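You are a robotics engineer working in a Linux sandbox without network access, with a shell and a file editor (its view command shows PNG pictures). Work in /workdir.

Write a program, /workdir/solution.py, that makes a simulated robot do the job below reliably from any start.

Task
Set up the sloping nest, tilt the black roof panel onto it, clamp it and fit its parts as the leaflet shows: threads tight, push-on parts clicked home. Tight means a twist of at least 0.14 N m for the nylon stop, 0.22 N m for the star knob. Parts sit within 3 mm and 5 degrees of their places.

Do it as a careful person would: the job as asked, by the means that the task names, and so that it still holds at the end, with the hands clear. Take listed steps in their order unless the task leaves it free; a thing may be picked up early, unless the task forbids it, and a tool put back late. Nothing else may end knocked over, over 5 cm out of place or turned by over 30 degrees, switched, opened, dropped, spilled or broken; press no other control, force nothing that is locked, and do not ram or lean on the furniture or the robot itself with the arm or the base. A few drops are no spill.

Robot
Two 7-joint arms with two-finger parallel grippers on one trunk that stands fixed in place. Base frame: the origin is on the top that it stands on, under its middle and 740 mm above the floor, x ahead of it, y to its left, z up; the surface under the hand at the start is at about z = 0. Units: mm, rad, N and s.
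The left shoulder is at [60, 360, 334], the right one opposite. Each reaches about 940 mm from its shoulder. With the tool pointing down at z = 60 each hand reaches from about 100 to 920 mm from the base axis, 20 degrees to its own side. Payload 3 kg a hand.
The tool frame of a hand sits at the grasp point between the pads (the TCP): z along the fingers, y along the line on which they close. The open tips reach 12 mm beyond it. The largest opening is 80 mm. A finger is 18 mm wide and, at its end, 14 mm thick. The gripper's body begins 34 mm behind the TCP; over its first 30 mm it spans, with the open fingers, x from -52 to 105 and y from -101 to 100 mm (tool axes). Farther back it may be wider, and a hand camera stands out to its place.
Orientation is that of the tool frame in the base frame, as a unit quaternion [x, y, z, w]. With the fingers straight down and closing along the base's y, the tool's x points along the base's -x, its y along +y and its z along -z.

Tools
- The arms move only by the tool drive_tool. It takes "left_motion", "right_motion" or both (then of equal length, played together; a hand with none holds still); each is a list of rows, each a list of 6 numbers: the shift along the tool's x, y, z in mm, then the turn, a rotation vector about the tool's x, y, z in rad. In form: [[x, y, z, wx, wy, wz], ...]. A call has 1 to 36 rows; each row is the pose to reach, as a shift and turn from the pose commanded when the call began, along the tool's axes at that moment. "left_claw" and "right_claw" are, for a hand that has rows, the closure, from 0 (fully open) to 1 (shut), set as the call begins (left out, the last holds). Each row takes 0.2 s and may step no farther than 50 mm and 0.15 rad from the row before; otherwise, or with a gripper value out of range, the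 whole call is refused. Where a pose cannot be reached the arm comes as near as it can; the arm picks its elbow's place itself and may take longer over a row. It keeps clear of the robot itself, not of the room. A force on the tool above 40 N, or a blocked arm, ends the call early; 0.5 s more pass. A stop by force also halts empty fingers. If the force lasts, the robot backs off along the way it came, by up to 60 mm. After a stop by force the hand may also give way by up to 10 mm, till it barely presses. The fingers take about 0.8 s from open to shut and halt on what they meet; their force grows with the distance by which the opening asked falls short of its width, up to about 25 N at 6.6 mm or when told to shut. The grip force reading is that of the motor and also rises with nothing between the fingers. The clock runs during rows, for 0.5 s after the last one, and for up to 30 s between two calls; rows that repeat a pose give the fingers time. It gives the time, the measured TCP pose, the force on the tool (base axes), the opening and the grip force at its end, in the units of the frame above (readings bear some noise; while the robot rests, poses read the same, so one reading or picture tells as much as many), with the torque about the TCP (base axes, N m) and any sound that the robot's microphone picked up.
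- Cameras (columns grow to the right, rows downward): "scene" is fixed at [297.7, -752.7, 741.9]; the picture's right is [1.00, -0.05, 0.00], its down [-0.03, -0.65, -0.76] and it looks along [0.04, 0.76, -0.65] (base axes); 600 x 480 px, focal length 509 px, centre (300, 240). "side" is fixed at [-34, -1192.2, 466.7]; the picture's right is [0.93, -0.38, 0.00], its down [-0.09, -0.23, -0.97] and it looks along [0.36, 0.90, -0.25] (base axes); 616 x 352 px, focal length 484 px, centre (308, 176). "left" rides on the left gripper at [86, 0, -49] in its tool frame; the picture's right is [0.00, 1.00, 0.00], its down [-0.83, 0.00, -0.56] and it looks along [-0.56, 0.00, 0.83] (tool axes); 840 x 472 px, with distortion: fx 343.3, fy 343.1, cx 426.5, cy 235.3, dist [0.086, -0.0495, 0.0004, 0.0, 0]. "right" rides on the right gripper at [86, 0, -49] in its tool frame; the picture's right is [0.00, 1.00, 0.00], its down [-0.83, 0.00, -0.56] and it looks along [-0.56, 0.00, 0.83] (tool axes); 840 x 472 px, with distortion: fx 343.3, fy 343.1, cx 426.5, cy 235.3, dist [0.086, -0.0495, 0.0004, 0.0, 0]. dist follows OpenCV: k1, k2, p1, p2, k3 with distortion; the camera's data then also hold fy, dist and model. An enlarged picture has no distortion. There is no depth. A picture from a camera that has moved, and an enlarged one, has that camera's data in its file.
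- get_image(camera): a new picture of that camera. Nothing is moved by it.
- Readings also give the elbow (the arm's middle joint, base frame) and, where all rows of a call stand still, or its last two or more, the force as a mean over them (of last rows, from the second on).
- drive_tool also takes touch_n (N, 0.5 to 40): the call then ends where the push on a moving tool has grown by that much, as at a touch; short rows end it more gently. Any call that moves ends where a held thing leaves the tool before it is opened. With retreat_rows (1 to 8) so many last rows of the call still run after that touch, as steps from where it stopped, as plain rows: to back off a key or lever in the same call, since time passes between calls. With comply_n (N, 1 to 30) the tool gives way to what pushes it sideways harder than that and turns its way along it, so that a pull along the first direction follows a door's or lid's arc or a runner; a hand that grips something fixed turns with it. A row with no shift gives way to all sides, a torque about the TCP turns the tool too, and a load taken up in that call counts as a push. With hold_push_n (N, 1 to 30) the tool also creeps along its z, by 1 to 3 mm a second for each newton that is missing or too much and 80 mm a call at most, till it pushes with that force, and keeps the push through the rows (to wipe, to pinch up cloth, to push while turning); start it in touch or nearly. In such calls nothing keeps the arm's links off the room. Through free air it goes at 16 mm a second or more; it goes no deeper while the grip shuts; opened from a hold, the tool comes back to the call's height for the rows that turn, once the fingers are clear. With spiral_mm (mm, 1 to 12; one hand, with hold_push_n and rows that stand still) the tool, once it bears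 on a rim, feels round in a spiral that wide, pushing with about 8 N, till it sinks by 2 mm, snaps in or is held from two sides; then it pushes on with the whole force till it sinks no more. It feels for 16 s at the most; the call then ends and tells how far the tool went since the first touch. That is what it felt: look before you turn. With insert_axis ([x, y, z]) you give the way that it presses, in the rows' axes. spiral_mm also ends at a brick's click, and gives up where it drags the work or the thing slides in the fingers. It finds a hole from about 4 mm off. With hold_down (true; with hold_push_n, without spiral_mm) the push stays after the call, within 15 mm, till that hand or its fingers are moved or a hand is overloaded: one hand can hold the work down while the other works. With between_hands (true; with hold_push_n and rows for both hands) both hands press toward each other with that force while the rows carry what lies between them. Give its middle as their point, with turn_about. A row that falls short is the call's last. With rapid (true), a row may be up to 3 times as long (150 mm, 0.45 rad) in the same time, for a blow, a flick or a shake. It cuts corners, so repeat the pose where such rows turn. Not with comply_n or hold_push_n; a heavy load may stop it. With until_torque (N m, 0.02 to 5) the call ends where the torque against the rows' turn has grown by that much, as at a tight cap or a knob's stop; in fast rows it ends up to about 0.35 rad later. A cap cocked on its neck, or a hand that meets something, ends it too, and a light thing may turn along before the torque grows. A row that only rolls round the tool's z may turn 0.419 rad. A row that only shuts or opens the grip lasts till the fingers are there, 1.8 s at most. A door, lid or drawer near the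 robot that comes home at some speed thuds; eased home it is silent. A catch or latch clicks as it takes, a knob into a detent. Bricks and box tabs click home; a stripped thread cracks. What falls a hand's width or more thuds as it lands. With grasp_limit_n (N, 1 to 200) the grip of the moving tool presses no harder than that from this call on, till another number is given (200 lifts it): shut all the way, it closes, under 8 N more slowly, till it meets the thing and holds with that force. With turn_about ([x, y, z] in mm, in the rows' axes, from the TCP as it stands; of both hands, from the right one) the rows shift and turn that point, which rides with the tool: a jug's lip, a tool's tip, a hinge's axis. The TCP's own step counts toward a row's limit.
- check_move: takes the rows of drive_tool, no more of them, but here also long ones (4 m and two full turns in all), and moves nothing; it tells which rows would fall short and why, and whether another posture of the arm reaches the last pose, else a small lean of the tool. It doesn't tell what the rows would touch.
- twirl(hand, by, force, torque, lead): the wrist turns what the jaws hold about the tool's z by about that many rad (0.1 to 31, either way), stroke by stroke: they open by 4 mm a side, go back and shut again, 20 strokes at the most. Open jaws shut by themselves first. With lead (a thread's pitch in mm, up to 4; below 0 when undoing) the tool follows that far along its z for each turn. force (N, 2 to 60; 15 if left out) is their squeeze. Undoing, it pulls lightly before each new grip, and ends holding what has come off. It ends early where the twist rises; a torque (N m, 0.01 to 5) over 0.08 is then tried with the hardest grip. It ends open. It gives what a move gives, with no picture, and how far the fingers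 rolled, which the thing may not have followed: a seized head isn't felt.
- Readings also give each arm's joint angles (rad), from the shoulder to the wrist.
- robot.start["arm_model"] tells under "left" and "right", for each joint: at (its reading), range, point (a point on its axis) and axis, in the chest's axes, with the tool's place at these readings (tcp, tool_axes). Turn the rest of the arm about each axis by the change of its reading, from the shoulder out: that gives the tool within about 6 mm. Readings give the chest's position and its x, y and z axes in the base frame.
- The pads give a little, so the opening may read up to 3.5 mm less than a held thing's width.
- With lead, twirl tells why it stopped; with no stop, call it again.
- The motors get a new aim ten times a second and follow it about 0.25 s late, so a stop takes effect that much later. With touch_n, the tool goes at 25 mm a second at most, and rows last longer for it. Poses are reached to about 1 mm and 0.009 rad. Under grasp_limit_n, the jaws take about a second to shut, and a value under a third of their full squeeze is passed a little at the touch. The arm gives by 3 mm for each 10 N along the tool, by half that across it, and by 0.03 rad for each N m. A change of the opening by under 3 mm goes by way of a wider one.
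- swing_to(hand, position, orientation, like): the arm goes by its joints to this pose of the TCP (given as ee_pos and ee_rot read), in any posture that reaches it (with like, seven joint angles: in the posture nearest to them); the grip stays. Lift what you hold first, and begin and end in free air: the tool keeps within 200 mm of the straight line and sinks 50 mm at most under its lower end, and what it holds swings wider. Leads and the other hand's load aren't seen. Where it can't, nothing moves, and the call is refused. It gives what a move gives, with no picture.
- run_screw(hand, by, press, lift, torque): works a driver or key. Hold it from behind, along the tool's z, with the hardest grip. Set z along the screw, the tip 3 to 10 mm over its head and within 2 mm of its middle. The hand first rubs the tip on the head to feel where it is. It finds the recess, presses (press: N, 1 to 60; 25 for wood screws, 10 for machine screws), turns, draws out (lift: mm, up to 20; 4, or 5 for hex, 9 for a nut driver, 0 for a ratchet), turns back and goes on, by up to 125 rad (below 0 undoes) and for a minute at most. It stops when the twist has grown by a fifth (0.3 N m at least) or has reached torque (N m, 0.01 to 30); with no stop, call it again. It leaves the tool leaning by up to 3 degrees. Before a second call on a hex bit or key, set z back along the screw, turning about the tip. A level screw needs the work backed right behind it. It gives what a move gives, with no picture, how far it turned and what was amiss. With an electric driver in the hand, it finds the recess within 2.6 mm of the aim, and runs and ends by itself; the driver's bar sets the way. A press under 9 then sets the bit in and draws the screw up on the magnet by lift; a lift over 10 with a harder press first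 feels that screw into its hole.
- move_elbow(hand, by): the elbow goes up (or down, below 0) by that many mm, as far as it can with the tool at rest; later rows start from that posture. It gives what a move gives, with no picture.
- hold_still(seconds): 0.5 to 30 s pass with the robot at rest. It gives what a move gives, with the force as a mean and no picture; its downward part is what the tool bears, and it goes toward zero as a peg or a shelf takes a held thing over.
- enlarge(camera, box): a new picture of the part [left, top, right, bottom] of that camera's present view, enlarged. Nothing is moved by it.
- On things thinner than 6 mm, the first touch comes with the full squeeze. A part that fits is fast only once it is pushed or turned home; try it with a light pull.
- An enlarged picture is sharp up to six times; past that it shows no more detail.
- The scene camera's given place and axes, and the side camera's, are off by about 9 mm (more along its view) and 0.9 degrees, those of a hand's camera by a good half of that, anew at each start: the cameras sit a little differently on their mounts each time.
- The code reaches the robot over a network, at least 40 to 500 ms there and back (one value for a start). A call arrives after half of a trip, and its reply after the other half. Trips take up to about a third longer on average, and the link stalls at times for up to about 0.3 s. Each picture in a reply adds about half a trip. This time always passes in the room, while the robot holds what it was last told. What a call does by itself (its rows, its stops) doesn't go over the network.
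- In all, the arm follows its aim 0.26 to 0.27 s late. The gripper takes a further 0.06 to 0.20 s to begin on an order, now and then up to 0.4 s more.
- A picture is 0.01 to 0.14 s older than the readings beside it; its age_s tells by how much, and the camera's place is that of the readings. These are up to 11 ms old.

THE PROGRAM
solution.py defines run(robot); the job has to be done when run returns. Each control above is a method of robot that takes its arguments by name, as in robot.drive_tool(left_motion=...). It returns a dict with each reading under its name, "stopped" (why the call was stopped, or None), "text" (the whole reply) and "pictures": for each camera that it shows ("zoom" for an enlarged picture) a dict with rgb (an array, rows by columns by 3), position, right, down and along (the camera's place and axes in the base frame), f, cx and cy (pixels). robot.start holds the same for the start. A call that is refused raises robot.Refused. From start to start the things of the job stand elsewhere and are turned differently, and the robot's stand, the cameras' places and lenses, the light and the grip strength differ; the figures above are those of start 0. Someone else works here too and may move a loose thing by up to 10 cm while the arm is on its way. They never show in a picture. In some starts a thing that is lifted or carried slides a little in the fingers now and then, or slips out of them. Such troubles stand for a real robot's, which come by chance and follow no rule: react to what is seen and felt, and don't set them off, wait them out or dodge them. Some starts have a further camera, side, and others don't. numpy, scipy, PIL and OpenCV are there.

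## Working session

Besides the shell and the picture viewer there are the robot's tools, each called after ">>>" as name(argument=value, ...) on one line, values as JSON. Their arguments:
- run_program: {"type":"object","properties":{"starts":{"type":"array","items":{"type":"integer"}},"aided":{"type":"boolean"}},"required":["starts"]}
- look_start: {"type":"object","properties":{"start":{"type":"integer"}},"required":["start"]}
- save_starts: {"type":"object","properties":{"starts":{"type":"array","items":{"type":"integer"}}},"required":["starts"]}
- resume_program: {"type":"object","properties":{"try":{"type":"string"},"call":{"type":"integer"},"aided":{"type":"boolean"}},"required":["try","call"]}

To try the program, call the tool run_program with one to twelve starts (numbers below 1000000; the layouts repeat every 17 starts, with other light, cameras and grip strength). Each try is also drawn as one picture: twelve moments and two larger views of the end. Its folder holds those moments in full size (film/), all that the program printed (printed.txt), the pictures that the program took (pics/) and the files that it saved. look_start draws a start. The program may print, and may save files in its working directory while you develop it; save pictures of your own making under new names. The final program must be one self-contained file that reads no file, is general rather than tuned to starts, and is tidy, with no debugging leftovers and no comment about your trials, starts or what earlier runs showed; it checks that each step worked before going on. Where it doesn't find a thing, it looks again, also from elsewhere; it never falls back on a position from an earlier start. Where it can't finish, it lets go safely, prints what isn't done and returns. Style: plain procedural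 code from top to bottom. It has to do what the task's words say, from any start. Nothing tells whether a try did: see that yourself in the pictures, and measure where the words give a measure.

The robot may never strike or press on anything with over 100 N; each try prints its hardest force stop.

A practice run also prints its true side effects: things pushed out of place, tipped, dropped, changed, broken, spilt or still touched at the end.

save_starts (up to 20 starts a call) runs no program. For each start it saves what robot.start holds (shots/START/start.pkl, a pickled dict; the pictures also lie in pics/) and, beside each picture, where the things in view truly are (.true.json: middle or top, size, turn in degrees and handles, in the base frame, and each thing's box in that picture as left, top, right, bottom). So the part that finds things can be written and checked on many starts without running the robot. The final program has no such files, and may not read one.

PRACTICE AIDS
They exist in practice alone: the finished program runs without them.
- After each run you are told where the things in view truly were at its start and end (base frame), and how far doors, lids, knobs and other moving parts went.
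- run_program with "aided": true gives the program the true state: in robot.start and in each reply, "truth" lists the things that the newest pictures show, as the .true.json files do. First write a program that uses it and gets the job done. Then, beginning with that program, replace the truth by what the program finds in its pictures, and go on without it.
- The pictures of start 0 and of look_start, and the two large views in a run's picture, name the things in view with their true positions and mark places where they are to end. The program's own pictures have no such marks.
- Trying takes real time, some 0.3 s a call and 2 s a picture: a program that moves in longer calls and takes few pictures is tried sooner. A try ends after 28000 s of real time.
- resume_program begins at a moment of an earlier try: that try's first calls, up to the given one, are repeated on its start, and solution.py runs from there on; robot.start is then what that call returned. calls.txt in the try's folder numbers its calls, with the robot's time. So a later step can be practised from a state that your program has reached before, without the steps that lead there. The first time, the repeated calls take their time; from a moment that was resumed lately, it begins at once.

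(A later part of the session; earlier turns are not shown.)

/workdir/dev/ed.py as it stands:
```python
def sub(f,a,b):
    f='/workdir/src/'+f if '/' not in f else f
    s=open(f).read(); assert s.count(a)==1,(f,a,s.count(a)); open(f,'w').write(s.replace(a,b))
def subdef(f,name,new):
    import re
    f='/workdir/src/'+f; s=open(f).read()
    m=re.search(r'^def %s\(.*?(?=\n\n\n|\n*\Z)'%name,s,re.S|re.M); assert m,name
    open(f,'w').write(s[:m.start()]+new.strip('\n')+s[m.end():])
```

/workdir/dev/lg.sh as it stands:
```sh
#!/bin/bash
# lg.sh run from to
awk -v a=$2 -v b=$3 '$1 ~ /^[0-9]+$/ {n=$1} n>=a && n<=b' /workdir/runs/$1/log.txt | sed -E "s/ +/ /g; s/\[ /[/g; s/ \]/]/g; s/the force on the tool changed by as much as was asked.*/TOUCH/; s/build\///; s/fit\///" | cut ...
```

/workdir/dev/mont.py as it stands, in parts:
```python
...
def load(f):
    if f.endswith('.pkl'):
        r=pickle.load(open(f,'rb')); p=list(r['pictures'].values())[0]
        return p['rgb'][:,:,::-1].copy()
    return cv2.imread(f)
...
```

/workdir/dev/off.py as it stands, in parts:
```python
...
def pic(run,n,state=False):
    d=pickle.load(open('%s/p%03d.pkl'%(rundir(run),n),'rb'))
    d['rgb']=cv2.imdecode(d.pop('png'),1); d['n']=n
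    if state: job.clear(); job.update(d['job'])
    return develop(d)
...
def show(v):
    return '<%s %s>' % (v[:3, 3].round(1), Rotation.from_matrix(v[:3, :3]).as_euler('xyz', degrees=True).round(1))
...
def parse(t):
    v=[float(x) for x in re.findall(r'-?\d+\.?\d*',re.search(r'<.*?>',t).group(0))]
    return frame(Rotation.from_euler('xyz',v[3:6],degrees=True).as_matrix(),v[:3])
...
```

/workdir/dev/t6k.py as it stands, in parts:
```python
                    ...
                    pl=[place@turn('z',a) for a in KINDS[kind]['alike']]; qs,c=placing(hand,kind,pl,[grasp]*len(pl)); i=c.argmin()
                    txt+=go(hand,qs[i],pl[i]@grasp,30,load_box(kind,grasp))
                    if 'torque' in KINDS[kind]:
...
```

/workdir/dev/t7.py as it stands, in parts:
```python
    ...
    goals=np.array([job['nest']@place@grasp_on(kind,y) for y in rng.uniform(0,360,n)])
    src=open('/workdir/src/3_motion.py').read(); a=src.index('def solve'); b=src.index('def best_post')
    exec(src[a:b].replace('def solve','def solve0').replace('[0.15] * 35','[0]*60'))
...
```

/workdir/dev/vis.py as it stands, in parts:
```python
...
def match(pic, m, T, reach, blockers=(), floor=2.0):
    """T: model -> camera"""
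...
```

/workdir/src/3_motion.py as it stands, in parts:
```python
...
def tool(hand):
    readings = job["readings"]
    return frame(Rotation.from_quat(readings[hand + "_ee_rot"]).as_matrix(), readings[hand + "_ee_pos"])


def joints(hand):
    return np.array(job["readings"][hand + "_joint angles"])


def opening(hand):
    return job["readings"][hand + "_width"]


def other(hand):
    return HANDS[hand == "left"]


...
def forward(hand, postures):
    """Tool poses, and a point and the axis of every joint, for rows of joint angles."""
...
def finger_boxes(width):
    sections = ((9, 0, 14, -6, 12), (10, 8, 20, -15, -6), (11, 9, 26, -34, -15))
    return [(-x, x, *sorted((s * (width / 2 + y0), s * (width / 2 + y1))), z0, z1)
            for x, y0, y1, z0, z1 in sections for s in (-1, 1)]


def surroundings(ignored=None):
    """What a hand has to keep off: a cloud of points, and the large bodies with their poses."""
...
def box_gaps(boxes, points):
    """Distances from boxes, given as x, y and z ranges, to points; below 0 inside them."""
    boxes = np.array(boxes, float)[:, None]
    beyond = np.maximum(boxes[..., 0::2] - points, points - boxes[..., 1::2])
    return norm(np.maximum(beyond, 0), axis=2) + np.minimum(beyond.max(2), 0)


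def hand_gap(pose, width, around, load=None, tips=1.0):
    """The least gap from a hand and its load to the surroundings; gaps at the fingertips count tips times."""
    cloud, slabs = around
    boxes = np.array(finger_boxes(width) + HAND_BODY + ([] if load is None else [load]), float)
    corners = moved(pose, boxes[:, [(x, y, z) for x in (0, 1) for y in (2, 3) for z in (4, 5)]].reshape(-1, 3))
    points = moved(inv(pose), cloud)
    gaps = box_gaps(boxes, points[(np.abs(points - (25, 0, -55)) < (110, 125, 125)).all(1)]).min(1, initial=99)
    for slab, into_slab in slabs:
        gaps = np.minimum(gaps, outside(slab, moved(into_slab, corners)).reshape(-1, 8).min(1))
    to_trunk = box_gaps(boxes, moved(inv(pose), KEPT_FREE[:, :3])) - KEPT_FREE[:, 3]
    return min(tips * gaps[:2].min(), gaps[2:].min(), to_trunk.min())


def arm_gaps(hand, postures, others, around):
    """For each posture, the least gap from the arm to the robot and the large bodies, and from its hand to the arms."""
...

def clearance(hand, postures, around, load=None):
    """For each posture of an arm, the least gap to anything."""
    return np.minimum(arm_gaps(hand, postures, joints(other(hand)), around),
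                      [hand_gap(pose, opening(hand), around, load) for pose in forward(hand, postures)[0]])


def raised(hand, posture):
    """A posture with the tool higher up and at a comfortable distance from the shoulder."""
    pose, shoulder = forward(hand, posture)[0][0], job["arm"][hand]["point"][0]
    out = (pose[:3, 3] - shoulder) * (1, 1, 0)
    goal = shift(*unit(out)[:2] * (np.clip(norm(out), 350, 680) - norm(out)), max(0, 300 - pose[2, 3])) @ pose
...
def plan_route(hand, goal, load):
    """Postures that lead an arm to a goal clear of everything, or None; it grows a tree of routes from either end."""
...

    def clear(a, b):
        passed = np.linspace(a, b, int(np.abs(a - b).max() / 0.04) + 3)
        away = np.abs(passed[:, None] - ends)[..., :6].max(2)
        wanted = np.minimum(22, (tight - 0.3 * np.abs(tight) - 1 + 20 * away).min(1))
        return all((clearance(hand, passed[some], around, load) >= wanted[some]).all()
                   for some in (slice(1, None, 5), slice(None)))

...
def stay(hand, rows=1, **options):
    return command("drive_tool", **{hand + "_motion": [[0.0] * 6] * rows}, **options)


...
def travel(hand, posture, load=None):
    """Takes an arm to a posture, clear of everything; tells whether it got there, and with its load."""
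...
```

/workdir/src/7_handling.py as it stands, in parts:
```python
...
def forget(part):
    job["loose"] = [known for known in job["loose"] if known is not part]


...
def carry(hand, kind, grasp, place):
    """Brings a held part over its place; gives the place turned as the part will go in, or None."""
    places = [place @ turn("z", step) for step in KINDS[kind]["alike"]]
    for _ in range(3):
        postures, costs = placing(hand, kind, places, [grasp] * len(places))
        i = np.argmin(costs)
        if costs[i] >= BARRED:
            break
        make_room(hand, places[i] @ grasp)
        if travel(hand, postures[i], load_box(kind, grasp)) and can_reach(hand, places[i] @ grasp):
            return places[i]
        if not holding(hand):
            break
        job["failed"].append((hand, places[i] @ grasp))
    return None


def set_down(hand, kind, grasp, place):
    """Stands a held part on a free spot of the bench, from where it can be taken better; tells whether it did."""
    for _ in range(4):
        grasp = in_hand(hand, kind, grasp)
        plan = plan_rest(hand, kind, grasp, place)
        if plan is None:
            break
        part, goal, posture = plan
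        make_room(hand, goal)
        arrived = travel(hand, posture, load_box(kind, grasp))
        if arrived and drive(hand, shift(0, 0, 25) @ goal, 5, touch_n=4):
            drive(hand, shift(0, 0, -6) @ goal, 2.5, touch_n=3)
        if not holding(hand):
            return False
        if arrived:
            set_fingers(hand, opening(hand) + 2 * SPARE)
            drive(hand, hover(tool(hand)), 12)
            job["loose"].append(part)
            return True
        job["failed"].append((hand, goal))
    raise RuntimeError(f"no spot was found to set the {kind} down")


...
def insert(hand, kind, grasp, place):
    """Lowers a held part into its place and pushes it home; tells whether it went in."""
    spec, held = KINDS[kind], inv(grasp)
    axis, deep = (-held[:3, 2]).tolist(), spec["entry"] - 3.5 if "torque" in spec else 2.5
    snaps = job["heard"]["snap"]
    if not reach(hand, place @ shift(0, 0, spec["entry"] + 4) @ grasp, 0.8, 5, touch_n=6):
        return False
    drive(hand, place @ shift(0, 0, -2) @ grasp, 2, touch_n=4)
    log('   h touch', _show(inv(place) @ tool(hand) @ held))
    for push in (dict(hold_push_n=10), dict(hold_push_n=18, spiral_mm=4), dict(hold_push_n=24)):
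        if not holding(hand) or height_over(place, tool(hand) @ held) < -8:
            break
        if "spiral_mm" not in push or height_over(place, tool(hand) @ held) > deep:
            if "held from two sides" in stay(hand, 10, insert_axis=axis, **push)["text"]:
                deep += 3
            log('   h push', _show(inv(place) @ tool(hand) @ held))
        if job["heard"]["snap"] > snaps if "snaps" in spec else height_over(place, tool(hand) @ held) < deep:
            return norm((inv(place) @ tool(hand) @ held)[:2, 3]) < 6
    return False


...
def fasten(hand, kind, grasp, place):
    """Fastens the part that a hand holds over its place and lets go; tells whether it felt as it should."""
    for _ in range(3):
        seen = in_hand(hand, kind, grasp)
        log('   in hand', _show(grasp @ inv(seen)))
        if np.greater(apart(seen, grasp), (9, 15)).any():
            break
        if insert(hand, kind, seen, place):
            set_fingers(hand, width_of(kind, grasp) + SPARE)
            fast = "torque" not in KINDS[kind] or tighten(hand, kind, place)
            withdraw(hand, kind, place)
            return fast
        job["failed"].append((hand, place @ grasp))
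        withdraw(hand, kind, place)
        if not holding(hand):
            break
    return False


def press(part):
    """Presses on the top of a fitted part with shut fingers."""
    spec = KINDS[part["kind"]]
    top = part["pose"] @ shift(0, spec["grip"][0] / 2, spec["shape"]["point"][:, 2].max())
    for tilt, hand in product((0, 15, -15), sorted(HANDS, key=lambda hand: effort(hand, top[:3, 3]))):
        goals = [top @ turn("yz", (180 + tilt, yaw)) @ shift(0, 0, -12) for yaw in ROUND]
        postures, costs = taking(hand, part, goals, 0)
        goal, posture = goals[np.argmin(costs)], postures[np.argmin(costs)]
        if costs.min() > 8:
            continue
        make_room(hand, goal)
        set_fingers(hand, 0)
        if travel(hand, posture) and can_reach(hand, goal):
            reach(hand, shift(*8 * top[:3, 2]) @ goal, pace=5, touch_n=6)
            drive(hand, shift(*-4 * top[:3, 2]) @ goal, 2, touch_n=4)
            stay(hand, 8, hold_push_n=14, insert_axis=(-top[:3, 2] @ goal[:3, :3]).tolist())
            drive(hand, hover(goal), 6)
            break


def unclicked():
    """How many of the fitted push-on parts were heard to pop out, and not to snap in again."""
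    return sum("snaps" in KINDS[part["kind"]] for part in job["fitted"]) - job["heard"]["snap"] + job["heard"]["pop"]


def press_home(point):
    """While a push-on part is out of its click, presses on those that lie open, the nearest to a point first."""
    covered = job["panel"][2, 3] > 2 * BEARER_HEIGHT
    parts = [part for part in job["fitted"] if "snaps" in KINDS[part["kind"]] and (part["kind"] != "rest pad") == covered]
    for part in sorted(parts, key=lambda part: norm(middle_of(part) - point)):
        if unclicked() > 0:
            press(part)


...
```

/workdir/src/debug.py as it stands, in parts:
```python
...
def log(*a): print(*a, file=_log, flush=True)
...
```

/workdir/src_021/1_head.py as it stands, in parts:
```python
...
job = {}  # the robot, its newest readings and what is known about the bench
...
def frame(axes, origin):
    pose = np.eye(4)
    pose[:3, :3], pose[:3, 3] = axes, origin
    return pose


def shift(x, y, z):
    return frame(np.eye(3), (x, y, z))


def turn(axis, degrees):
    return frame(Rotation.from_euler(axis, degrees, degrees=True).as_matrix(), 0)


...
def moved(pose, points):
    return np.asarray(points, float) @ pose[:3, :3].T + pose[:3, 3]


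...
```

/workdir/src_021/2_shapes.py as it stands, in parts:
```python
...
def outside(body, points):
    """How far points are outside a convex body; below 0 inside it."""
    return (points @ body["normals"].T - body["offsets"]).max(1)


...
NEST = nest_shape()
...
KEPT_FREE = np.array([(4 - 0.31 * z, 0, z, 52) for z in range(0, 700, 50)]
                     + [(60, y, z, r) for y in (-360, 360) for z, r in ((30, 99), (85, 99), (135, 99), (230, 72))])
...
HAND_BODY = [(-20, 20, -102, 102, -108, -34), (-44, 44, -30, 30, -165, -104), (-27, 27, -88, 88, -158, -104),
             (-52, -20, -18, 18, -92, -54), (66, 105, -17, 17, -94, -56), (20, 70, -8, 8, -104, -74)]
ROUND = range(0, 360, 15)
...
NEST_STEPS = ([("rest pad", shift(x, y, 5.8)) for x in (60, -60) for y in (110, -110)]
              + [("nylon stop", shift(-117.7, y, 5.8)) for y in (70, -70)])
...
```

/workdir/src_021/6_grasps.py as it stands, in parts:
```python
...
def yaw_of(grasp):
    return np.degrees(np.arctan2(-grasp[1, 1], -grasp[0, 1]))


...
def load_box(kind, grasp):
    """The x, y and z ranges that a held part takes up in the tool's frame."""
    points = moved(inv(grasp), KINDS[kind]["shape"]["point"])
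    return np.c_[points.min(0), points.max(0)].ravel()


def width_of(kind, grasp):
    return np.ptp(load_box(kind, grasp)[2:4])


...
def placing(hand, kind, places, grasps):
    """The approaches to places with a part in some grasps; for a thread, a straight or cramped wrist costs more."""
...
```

```bash
cd /workdir; dev/lg.sh 022_start132 0 9999 210 | grep -v swing
```

```text
490 1382.2 restore r {'seconds': 0.5} [346.4 211.6 194.7] F [-1.2 -0.2 0.2] M [-0.01 0.01 0.] w 11.2 26.8 
491 PIC 1 fasten/in_hand
 in hand <[0.2 -1.5 -6.5] [-0. -0. 0.]>
492 1384.5 fasten/insert/reach/drive r {'touch_n': 6} [351.5 211. 172.8] F [-0.3 0.6 -0.9] M [-0. -0.03 0.02] w 11.2 27.2 
493 1386.9 fasten/insert/drive r {'touch_n': 4} [358.1 210.9 160.8] F [-0. 1. -0.] M [-0.03 0.02 -0.02] w 11.2 27.4 ['stopped in row 9 (right hand): TOUCH
 h touch <[-0.5 -0. 6.1] [0.1 -0.2 0.1]>
494 1389.7 fasten/insert/stay r {'hold_push_n': 10} [360.4 211.6 157.8] F [1.3 1.3 -9.7] M [-0.09 -0.19 -0.02] w 11.2 27.3 
 h push <[0.1 -0.4 2.4] [0.3 -0.2 0.1]>
495 1392.0 fasten/set_fingers/stay r {'right_claw': 0.67} [360.5 212.7 158.] F [-0.1 0.5 0.4] M [-0.03 -0.03 0.04] w 26.4 0.1 
496 1394.0 fasten/withdraw/drive r [347.7 211.5 178.6] F [0.1 0.2 -1.] M [0. 0. 0.] w 26.4 0.0 
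497 1395.5 fasten/withdraw/drive r [341.5 212. 214.6] F [0. 0.3 0.6] M [0. 0.02 0.01] w 26.4 0.1 
 TRUTH [[[366.0, 211.0, 135.0], 30], [[416.0, -399.0, 18.0], 0], [[340.0, 211.0, 119.0], 30], [[340.0, -9.0, 119.0], 30]] {'pop': 0, 'snap': 6}
499 1398.5 set_fingers/stay r {'right_claw': 1.0} [341.7 212.5 214.5] F [0. -0.9 0.7] M [-0.03 0.02 -0.01] w 0.0 19.8 
501 1403.8 drive r {'touch_n': 5} [308.7 234.2 129.4] F [0.3 -0.3 -0.6] M [-0. -0.01 0.02] w 0.0 19.7 
502 1405.3 drive r {'touch_n': 4} [314. 229.4 132.1] F [0.5 0.4 -0.1] M [0.04 0. -0.04] w 0.0 19.8 
503 1406.4 drive r {'touch_n': 4} [313.5 228.1 132.8] F [0.2 0.6 0.2] M [-0.01 -0.01 -0.] w 0.0 19.7 
504 1407.5 drive r {'touch_n': 4} [314.4 226.7 132.7] F [-0.6 0.1 1.2] M [-0. -0. -0.01] w 0.0 19.6 
505 1408.4 drive r {'touch_n': 4} [314.7 226.4 132.6] F [-0.2 0.1 -0.1] M [0.02 -0.01 -0.04] w 0.0 19.9 
506 1409.5 drive r {'touch_n': 4} [316. 226.6 133.9] F [-0.5 0. -0.6] M [0.02 -0. -0.03] w 0.0 20.0 ['heard: pop']
507 1411.9 drive r [273.1 233. 190.1] F [0.9 0.1 -0.6] M [-0.04 -0.03 0.02] w 0.0 19.8 
 TRUTH [[[340.0, 210.0, 119.0], 30], [[340.0, -9.0, 119.0], 30]] {'pop': 1, 'snap': 6}
508 1413.3 press_home/press/set_fingers/stay r {'right_claw': 1.0} [273.3 233. 189.9] F [0.3 -0.2 0.5] M [0.01 -0.01 0.02] w 0.0 19.5 
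511 1418.8 press_home/press/reach/drive r {'touch_n': 6} [321.6 211.6 151.4] F [-0.3 0.8 0.9] M [0.01 -0.05 -0.04] w 0.0 20.0 
512 1420.7 press_home/press/drive r {'touch_n': 4} [325.6 212.4 144.5] F [-0.4 0.3 -0.2] M [0.03 0. -0.02] w 0.0 20.1 ['heard: snap', 'stopped in row 6 (right hand): TOUCH
513 1423.1 press_home/press/stay r {'hold_push_n': 14} [325.7 212.9 144.4] F [-0.6 3.8 -13.] M [-0.13 0.03 0.04] w 0.0 20.0 
514 1426.2 press_home/press/drive r [293. 211.4 200.3] F [0. 0.1 0.7] M [0.01 0.03 -0.03] w 0.0 19.7 
 TRUTH [[[340.0, 211.0, 119.0], 30], [[340.0, -9.0, 119.0], 30]] {'pop': 1, 'snap': 7}
515 1427.4 set_fingers/stay r {'right_claw': 1.0} [293.2 211.4 200.2] F [-1.2 -0.3 0.5] M [-0. 0.02 0.02] w 0.0 19.8 
518 1435.6 drive r {'touch_n': 5} [327.9 23.7 140.8] F [-0. 0.2 0.] M [0.01 0. -0.01] w 0.0 19.8 
519 1437.1 drive r {'touch_n': 4} [328. 16.4 139.4] F [0.1 -0.8 -1.1] M [-0.01 -0. 0.] w 0.0 20.2 
520 1438.0 drive r {'touch_n': 4} [328. 13.8 139.1] F [-0.2 0.4 0.4] M [-0. -0.01 0.04] w 0.0 20.1 
521 1439.2 drive r {'touch_n': 4} [329.3 14.1 140.5] F [0.5 -0.2 -1.] M [0.01 0. 0.] w 0.0 20.2 
522 1440.3 drive r {'touch_n': 4} [328.1 11.9 139.4] F [-0.8 0.2 -0.] M [-0.01 0.05 -0.02] w 0.0 20.0 ['heard: pop']
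523 1442.6 drive r [293.2 24.5 201.3] F [-0.2 -0. 0.] M [0.01 -0.03 -0.01] w 0.0 19.5 
 TRUTH [[[340.0, 211.0, 119.0], 30], [[339.0, -9.0, 119.0], 32]] {'pop': 2, 'snap': 7}
524 1444.0 press_home/press/set_fingers/stay r {'right_claw': 1.0} [293.4 24.5 201.2] F [-0.8 0.3 -0.1] M [0.01 0. -0.03] w 0.0 19.9 
528 1451.8 press_home/press/reach/drive r {'touch_n': 6} [321.7 -7.9 151.5] F [-0.1 0.1 0.5] M [-0.02 0.01 -0.01] w 0.0 19.2 
529 1453.9 press_home/press/drive r {'touch_n': 4} [325.9 -8.1 144.8] F [-0.1 -0.3 0.1] M [0. -0.01 -0.02] w 0.0 19.4 ['heard: snap', 'stopped in row 7 (right hand): TOUCH
530 1456.2 press_home/press/stay r {'hold_push_n': 14} [326. -8. 144.6] F [1.1 -0.3 -14.7] M [-0.05 0.02 -0.02] w 0.0 20.0 
531 1459.4 press_home/press/drive r [293.2 -9.1 200.2] F [-0.3 0.1 0.5] M [0.02 0. -0.] w 0.0 20.1 
 TRUTH [[[340.0, 212.0, 119.0], 30], [[340.0, -8.0, 119.0], 30]] {'pop': 2, 'snap': 8}
```

```bash
cd /workdir && cat > /tmp/a.py <<'EOF'
exec(open('/workdir/dev/t6.py').read().split("#MAIN")[0])
names=['tip','tip','f1','f1','f2','f2','body','wrist','nose','cw','cam','boom','load']
p=pic('021_start125',39,True); qe=joints('right')
p=pic('021_start125',38,True); h='right'; q0=joints(h); kind='nylon stop'
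part=[x for x in job['loose'] if x['kind']==kind][0]; forget(part); job['readings']['right_width']=23
g=parse('<[0. 0. 29.] [180. -30. 90.]>'); load=load_box(kind,g); print(q0,qe,load)
place=job['nest']@NEST_STEPS[5][1]
places=[place@turn('z',s) for s in ROUND]; qs,c=placing(h,kind,places,[g]*24); q1=qs[c.argmin()]; print(q1)
r=plan_route(h,q1,load); print(r)
ar=surroundings()
for q in np.linspace(q0,r[0],41)[:22]:
    T=forward(h,q)[0][0]; gg=box_gaps(finger_boxes(23)+HAND_BODY+[load],moved(inv(T),ar[0])); k=gg.min(1).argmin()
    print(T[:3,3].round(),clearance(h,[q],ar,load).round(1),names[k],gg.min().round(1),ar[0][gg[k].argmin()].round())
print(show(tool(h)),show(forward(h,q0)[0][0]))
EOF
python /tmp/a.py
```

```text
[0.63 0.15 0.06 2.62 1.38 0.45 0.79] [ 1.1   0.33  0.04  2.18 -0.34  0.95  0.7 ] [-24.8   20.2  -12.    12.   -24.44  31.06]
[ 1.14  0.33  0.01  2.18 -0.33  0.95  0.69]
[array([ 0.53, -0.42,  0.06,  2.66,  0.72,  0.82,  0.79]), array([ 1.14,  0.33,  0.01,  2.18, -0.33,  0.95,  0.69])]
[378. -82.  95.] [-3.] load -3.0 [372. -54.  79.]
[380. -80. 100.] [-3.1] load -3.1 [379. -54.  83.]
[381. -78. 106.] [-2.9] load -2.9 [385. -54.  87.]
[382. -76. 112.] [1.2] load 1.2 [385. -54.  87.]
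[383. -74. 117.] [1.5] load 1.5 [392. -54.  91.]
[384. -73. 123.] [3.7] tip 3.7 [409. -52. 122.]
[385. -71. 129.] [0.6] tip 0.6 [406. -52. 127.]
[386. -70. 134.] [-0.7] tip -0.7 [404. -52. 130.]
[387. -69. 140.] [-1.8] tip -1.8 [402. -52. 137.]
[387. -67. 145.] [-0.8] tip -0.8 [409. -52. 141.]
[388. -66. 151.] [-0.] tip -0.0 [407. -45. 149.]
[389. -66. 157.] [2.8] load 2.8 [402. -52. 137.]
[389. -65. 162.] [1.3] load 1.3 [402. -52. 137.]
[389. -64. 168.] [-0.1] load -0.1 [402. -52. 137.]
[390. -63. 173.] [2.9] load 2.9 [404. -52. 138.]
[390. -63. 179.] [5.8] load 5.8 [409. -52. 141.]
[390. -62. 184.] [7.7] load 7.7 [398. -28. 162.]
[390. -62. 190.] [9.9] load 9.9 [400. -29. 163.]
[390. -62. 195.] [13.2] load 13.2 [400. -29. 163.]
[390. -62. 200.] [17.1] load 17.1 [403. -28. 165.]
[390. -62. 206.] [20.7] load 20.7 [403. -28. 165.]
[390. -62. 211.] [24.7] load 24.7 [403. -28. 165.]
<[378.3 -80.8  95.2] [-179.9  -30.    99.8]> <[378.1 -81.6  94.6] [-179.9  -29.9   99.8]>
```

```bash
cd /workdir && cat > /tmp/e6.py <<'EOF'
import sys; sys.path.insert(0,'/workdir/dev')
from ed import *
subdef('3_motion.py','hand_gap','''
def gaps_around(boxes, pose, around):
    """The gaps from some boxes, given in the axes of a pose, to the surroundings."""
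    (cloud, slabs), boxes = around, np.array(boxes, float)
    corners = moved(pose, boxes[:, [(x, y, z) for x in (0, 1) for y in (2, 3) for z in (4, 5)]].reshape(-1, 3))
    points = moved(inv(pose), cloud)
    gaps = box_gaps(boxes, points[(np.abs(points - (25, 0, -55)) < (110, 125, 125)).all(1)]).min(1, initial=99)
    for slab, into_slab in slabs:
        gaps = np.minimum(gaps, outside(slab, moved(into_slab, corners)).reshape(-1, 8).min(1))
    return gaps


def hand_gap(pose, width, around, tips=1.0):
    """The least gap from a hand to the surroundings; gaps at the fingertips count tips times."""
    boxes = finger_boxes(width) + HAND_BODY
    gaps = gaps_around(boxes, pose, around)
    to_trunk = box_gaps(boxes, moved(inv(pose), KEPT_FREE[:, :3])) - KEPT_FREE[:, 3]
    return min(tips * gaps[:2].min(), gaps[2:].min(), to_trunk.min())
''')
subdef('3_motion.py','clearance','''
def clearance(hand, postures, around, load=None):
    """For each posture of an arm, the least gap to anything; a load is a box and its pose in the tool's frame."""
    poses = forward(hand, postures)[0]
    gaps = [arm_gaps(hand, postures, joints(other(hand)), around),
            [hand_gap(pose, opening(hand), around) for pose in poses]]
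    if load is not None:
        gaps.append([gaps_around([load[0]], pose @ load[1], around)[0] for pose in poses])
    return np.min(gaps, 0)
''')
sub('3_motion.py','''    def clear(a, b):
        passed''','''    def clear(a, b):
        """Near a cramped end less room will do, and the more so the longer the search has lasted."""
        passed''')
sub('3_motion.py','- 1 + 20 * away)','- 1 + away * 9000 / (150 + attempt))')
sub('6_grasps.py','''def width_of(kind, grasp):''','''def load_of(kind, grasp):
    """A close box round a held part, and its pose in the tool's frame."""
    axes = turn("z", yaw_of(grasp))
    return load_box(kind, axes), inv(grasp) @ axes


def width_of(kind, grasp):''')
sub('7_handling.py','travel(hand, postures[i], load_box(kind, grasp))','travel(hand, postures[i], load_of(kind, grasp))')
sub('7_handling.py','travel(hand, posture, load_box(kind, grasp))','travel(hand, posture, load_of(kind, grasp))')
sub('7_handling.py','''            stay(hand, 8, hold_push_n=14, insert_axis=(-top[:3, 2] @ goal[:3, :3]).tolist())
''','''            if unclicked() > 0:
                stay(hand, 8, hold_push_n=14, insert_axis=(-top[:3, 2] @ goal[:3, :3]).tolist())
''')
sub('7_handling.py','''    for push in (dict(hold_push_n=10), dict(hold_push_n=18, spiral_mm=4), dict(hold_push_n=24)):
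''','''    for push in (dict(hold_push_n=10), dict(hold_push_n=12), dict(hold_push_n=18, spiral_mm=4), dict(hold_push_n=24)):
''')
sub('7_handling.py','''    """Fastens the part that a hand holds over its place and lets go; tells whether it felt as it should."""
''','''    """Fastens the part that a hand holds over its place and lets go; tells whether it felt as it should."""
    if kind == "rail slider":  # it goes in clear of the buffer and runs down the rail to it
        place = shift(*6 * job["panel"][:3, 0]) @ place
''')
EOF
python /tmp/e6.py; sed -i 's/30,load_box(kind,grasp))/30,load_of(kind,grasp))/' dev/t6.py dev/t6k.py dev/t15.py dev/t21.py; sed -i 's/load=load_box(kind,g)/load=load_of(kind,g)/; s/HAND_BODY+\[load\]/HAND_BODY/; s/\[:22\]/[:22:3]/' /tmp/a.py; python /tmp/a.py | tail -12; python dev/t14.py 021_start120:498 021_start120:518 021_start125:198 021_start127:151
```

```text
       [  0.  ,   0.  ,   0.  ,   1.  ]]))
[ 1.14  0.33  0.01  2.18 -0.33  0.95  0.69]
[array([ 0.51, -0.22, -0.25,  2.64,  0.98,  0.31,  1.04]), array([0.63, 0.  , 0.1 , 2.07, 0.11, 0.7 , 0.54]), array([ 1.14,  0.33,  0.01,  2.18, -0.33,  0.95,  0.69])]
[378. -82.  95.] [10.2] body 11.7 [474. -53. 138.]
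[393. -91. 106.] [20.1] tip 20.6 [412. -54. 102.]
[ 408. -101.  117.] [30.5] tip 30.6 [433. -53. 114.]
[ 422. -111.  129.] [41.5] tip 41.6 [446. -53. 122.]
[ 436. -122.  141.] [53.] tip 53.5 [467. -53. 134.]
[ 449. -133.  153.] [65.] tip 65.9 [480. -53. 142.]
[ 461. -145.  165.] [77.5] tip 79.1 [494. -53. 149.]
[ 472. -157.  178.] [90.2] tip 93.0 [507. -53. 157.]
<[378.3 -80.8  95.2] [-179.9  -30.    99.8]> <[378.1 -81.6  94.6] [-179.9  -29.9   99.8]>
021_start120:498 pic 63 <[319.5 -24.   34.1] [179.9  15.  -87.2]> rel [ 0.3 -0.9 34. ] F [ 0.2  0.3 -0.1] M [ 0.05 -0.03 -0.01]
    wrist 5.6 tool [ -50.  -29. -105.] nest [ -11. -202.   48.] base [348.  -2. 148.]
    cw 7.8 tool [-33. -24. -50.] nest [ -44. -204.   -0.] base [343.  -4.  91.]
    body 10.2 tool [-30.   3. -34.] nest [ -75. -204.    0.] base [316.  -4.  75.]
    arm ball 16 23.0 [348.  -2. 150.] own 4.9
021_start120:518 pic 66 <[317.1 -23.8  33.6] [-180.    15.   -89.2]> rel [-1.9 -0.7 33.5] F [ 0.3  0.8 -0.2] M [-0.02 -0.03 -0.01]
    wrist 6.6 tool [ -51.  -31. -105.] nest [ -11. -202.   48.] base [348.  -2. 148.]
    cw 8.1 tool [-33. -19. -46.] nest [ -52. -204.    0.] base [336.  -4.  87.]
    body 9.7 tool [-29.   8. -31.] nest [ -83. -204.    0.] base [309.  -4.  71.]
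    arm ball 16 25.0 [348.  -2. 150.] own 2.9
021_start125:198 pic 35 <[375.9 -65.7  31.9] [180.  30. -90.]> rel [ 0.4  0.2 31.8] F [ 0.3  0.5 -0.3] M [ 0.09 -0.06 -0.03]
    cw 7.6 tool [-42. -23. -48.] nest [ -36. -204.    0.] base [399. -54.  95.]
    cam 8.8 tool [102.  26. -54.] nest [-111. -331.  -34.] base [ 350. -181.   28.]
    f2 11.5 tool [-22.  45. -14.] nest [-114. -204.    0.] base [331. -54.  56.]
    arm ball 16 46.0 [402. -52. 137.] own 4.6
021_start127:151 pic 29 <[296.5 116.5  51.8] [179.9 -29.9  -7.3]> rel [-6.6  0.7 51.7] F [ 0.   0.  -0.7] M [ 0.01  0.04 -0.03]
    tip 0.4 tool [  9. -28.  12.] nest [-134.   -8.    0.] base [314. 142.  46.]
    tip 6.6 tool [15. 20. 16.] nest [-134.  -56.    0.] base [314.  94.  46.]
    f1 17.8 tool [ 13. -42.  11.] nest [-128.    6.    0.] base [319. 156.  49.]
    arm ball 16 81.0 [207. 130.  52.] own 17.1
```

View /workdir/v/a.png

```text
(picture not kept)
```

```bash
cd /workdir && grep -c "load_of" src/*.py | tr '\n' ' ' && cat > dev/t22.py <<'EOF'
"""nest points near the counterweight, in tool axes, for good picks and for touches"""
exec(open('/workdir/dev/off.py').read().split("if __name__")[0])
edge=np.concatenate([np.c_[np.arange(-133.8,124,1.5),np.full(172,y),np.full(172,0)] for y in (-204,204)]+[np.c_[np.full(272,-133.8),np.arange(-204,204,1.5),np.zeros(272)]])
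for d in sorted(glob.glob('/workdir/runs/01[4678]*')+glob.glob('/workdir/runs/02[1-9]*')):
    L=open(d+'/log.txt').read().split('\n'); n=None
    for l in L:
        m=re.match(r'\d+ PIC (\d+) .*pick$',l)
        if m: n=int(m.group(1))
        good=re.search(r"pick/set_fingers/stay . \{'\w+_claw': 1.0",l); bad=re.search(r'pick/(reach/)?drive .*touch_n.*stopped in',l)
        if n and (good or bad):
            p=pickle.load(open('%s/p%03d.pkl'%(d,n),'rb')); n=None
            pos=[float(x) for x in re.search(r'\[(.*?)\] F',l).group(1).split()]
            T=frame(p['tool'][:3,:3],pos); P=moved(inv(T)@p['job']['nest'],np.r_[NEST['cloud'],edge])
            g=box_gaps([(-52,-20,-18,18,-92,-54)],P)[0]; g[P[:,0]>-22]=99
            if g.min()<14: print('GOOD' if good else 'bad ',d.split('/')[-1],l.split()[0],g.min().round(1),P[g.argmin()].round(),'others',box_gaps(finger_boxes(p['width'])+HAND_BODY[:3]+HAND_BODY[4:],P).min().round(1))
EOF
python dev/t22.py | sort
```

```text
src/1_head.py:0 src/2_shapes.py:0 src/3_motion.py:0 src/4_vision.py:0 src/5_parts.py:0 src/6_grasps.py:1 src/7_handling.py:2 src/8_panel.py:0 src/9_run.py:0 src/debug.py:0 src/t_all.py:0 src/t_stress.py:0 src/t_survey.py:0 src/t_x.py:0 GOOD 014_start0 153 13.5 [-40. -14. -40.] others 9.8
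GOOD 017_start1 594 11.8 [-64.  -4. -74.] others 31.5
GOOD 017_start107 100 13.2 [-59. -15. -43.] others 19.6
GOOD 017_start107 163 12.9 [-54.   9. -41.] others 26.6
GOOD 017_start111 122 8.4 [-58.  -6. -48.] others 12.1
GOOD 017_start111 426 11.5 [-63. -21. -55.] others 20.0
GOOD 017_start112 139 12.1 [-49.  23. -43.] others 11.8
GOOD 017_start112 370 12.1 [-61.  11. -46.] others 22.2
GOOD 017_start112 429 6.5 [-57. -22. -55.] others 24.1
GOOD 017_start114 607 12.6 [-64.  23. -63.] others 17.6
GOOD 017_start116 79 10.3 [-50.  28. -50.] others 19.8
GOOD 017_start7 174 7.6 [-58.  23. -94.] others 7.1
GOOD 018_start3 178 13.0 [-53.  31. -51.] others 18.8
GOOD 018_start3 805 9.4 [-61.  -9. -54.] others 19.1
GOOD 021_start120 176 13.4 [-56.  -5. -41.] others 12.6
GOOD 021_start121 465 8.1 [-58. -11. -49.] others 17.5
GOOD 021_start125 425 12.1 [-64.  -7. -52.] others 32.4
GOOD 021_start130 105 12.8 [-50. -17. -41.] others 7.4
GOOD 021_start130 128 10.9 [-33.  21. -44.] others 6.2
GOOD 021_start134 169 7.8 [-56.  23. -50.] others 28.1
GOOD 021_start134 419 11.0 [-63.  -3. -53.] others 31.4
GOOD 021_start134 546 8.4 [-42. -23. -47.] others 17.5
bad  014_start1 701 6.5 [-32. -21. -48.] others 9.5
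bad  017_start7 212 10.2 [-57.  -7. -45.] others 22.8
bad  017_start7 669 7.7 [-57. -16. -48.] others 11.2
bad  021_start120 498 7.0 [-33. -22. -48.] others 10.1
bad  021_start120 518 7.7 [-33. -22. -48.] others 9.6
bad  021_start125 198 7.4 [-41. -21. -47.] others 11.5
```

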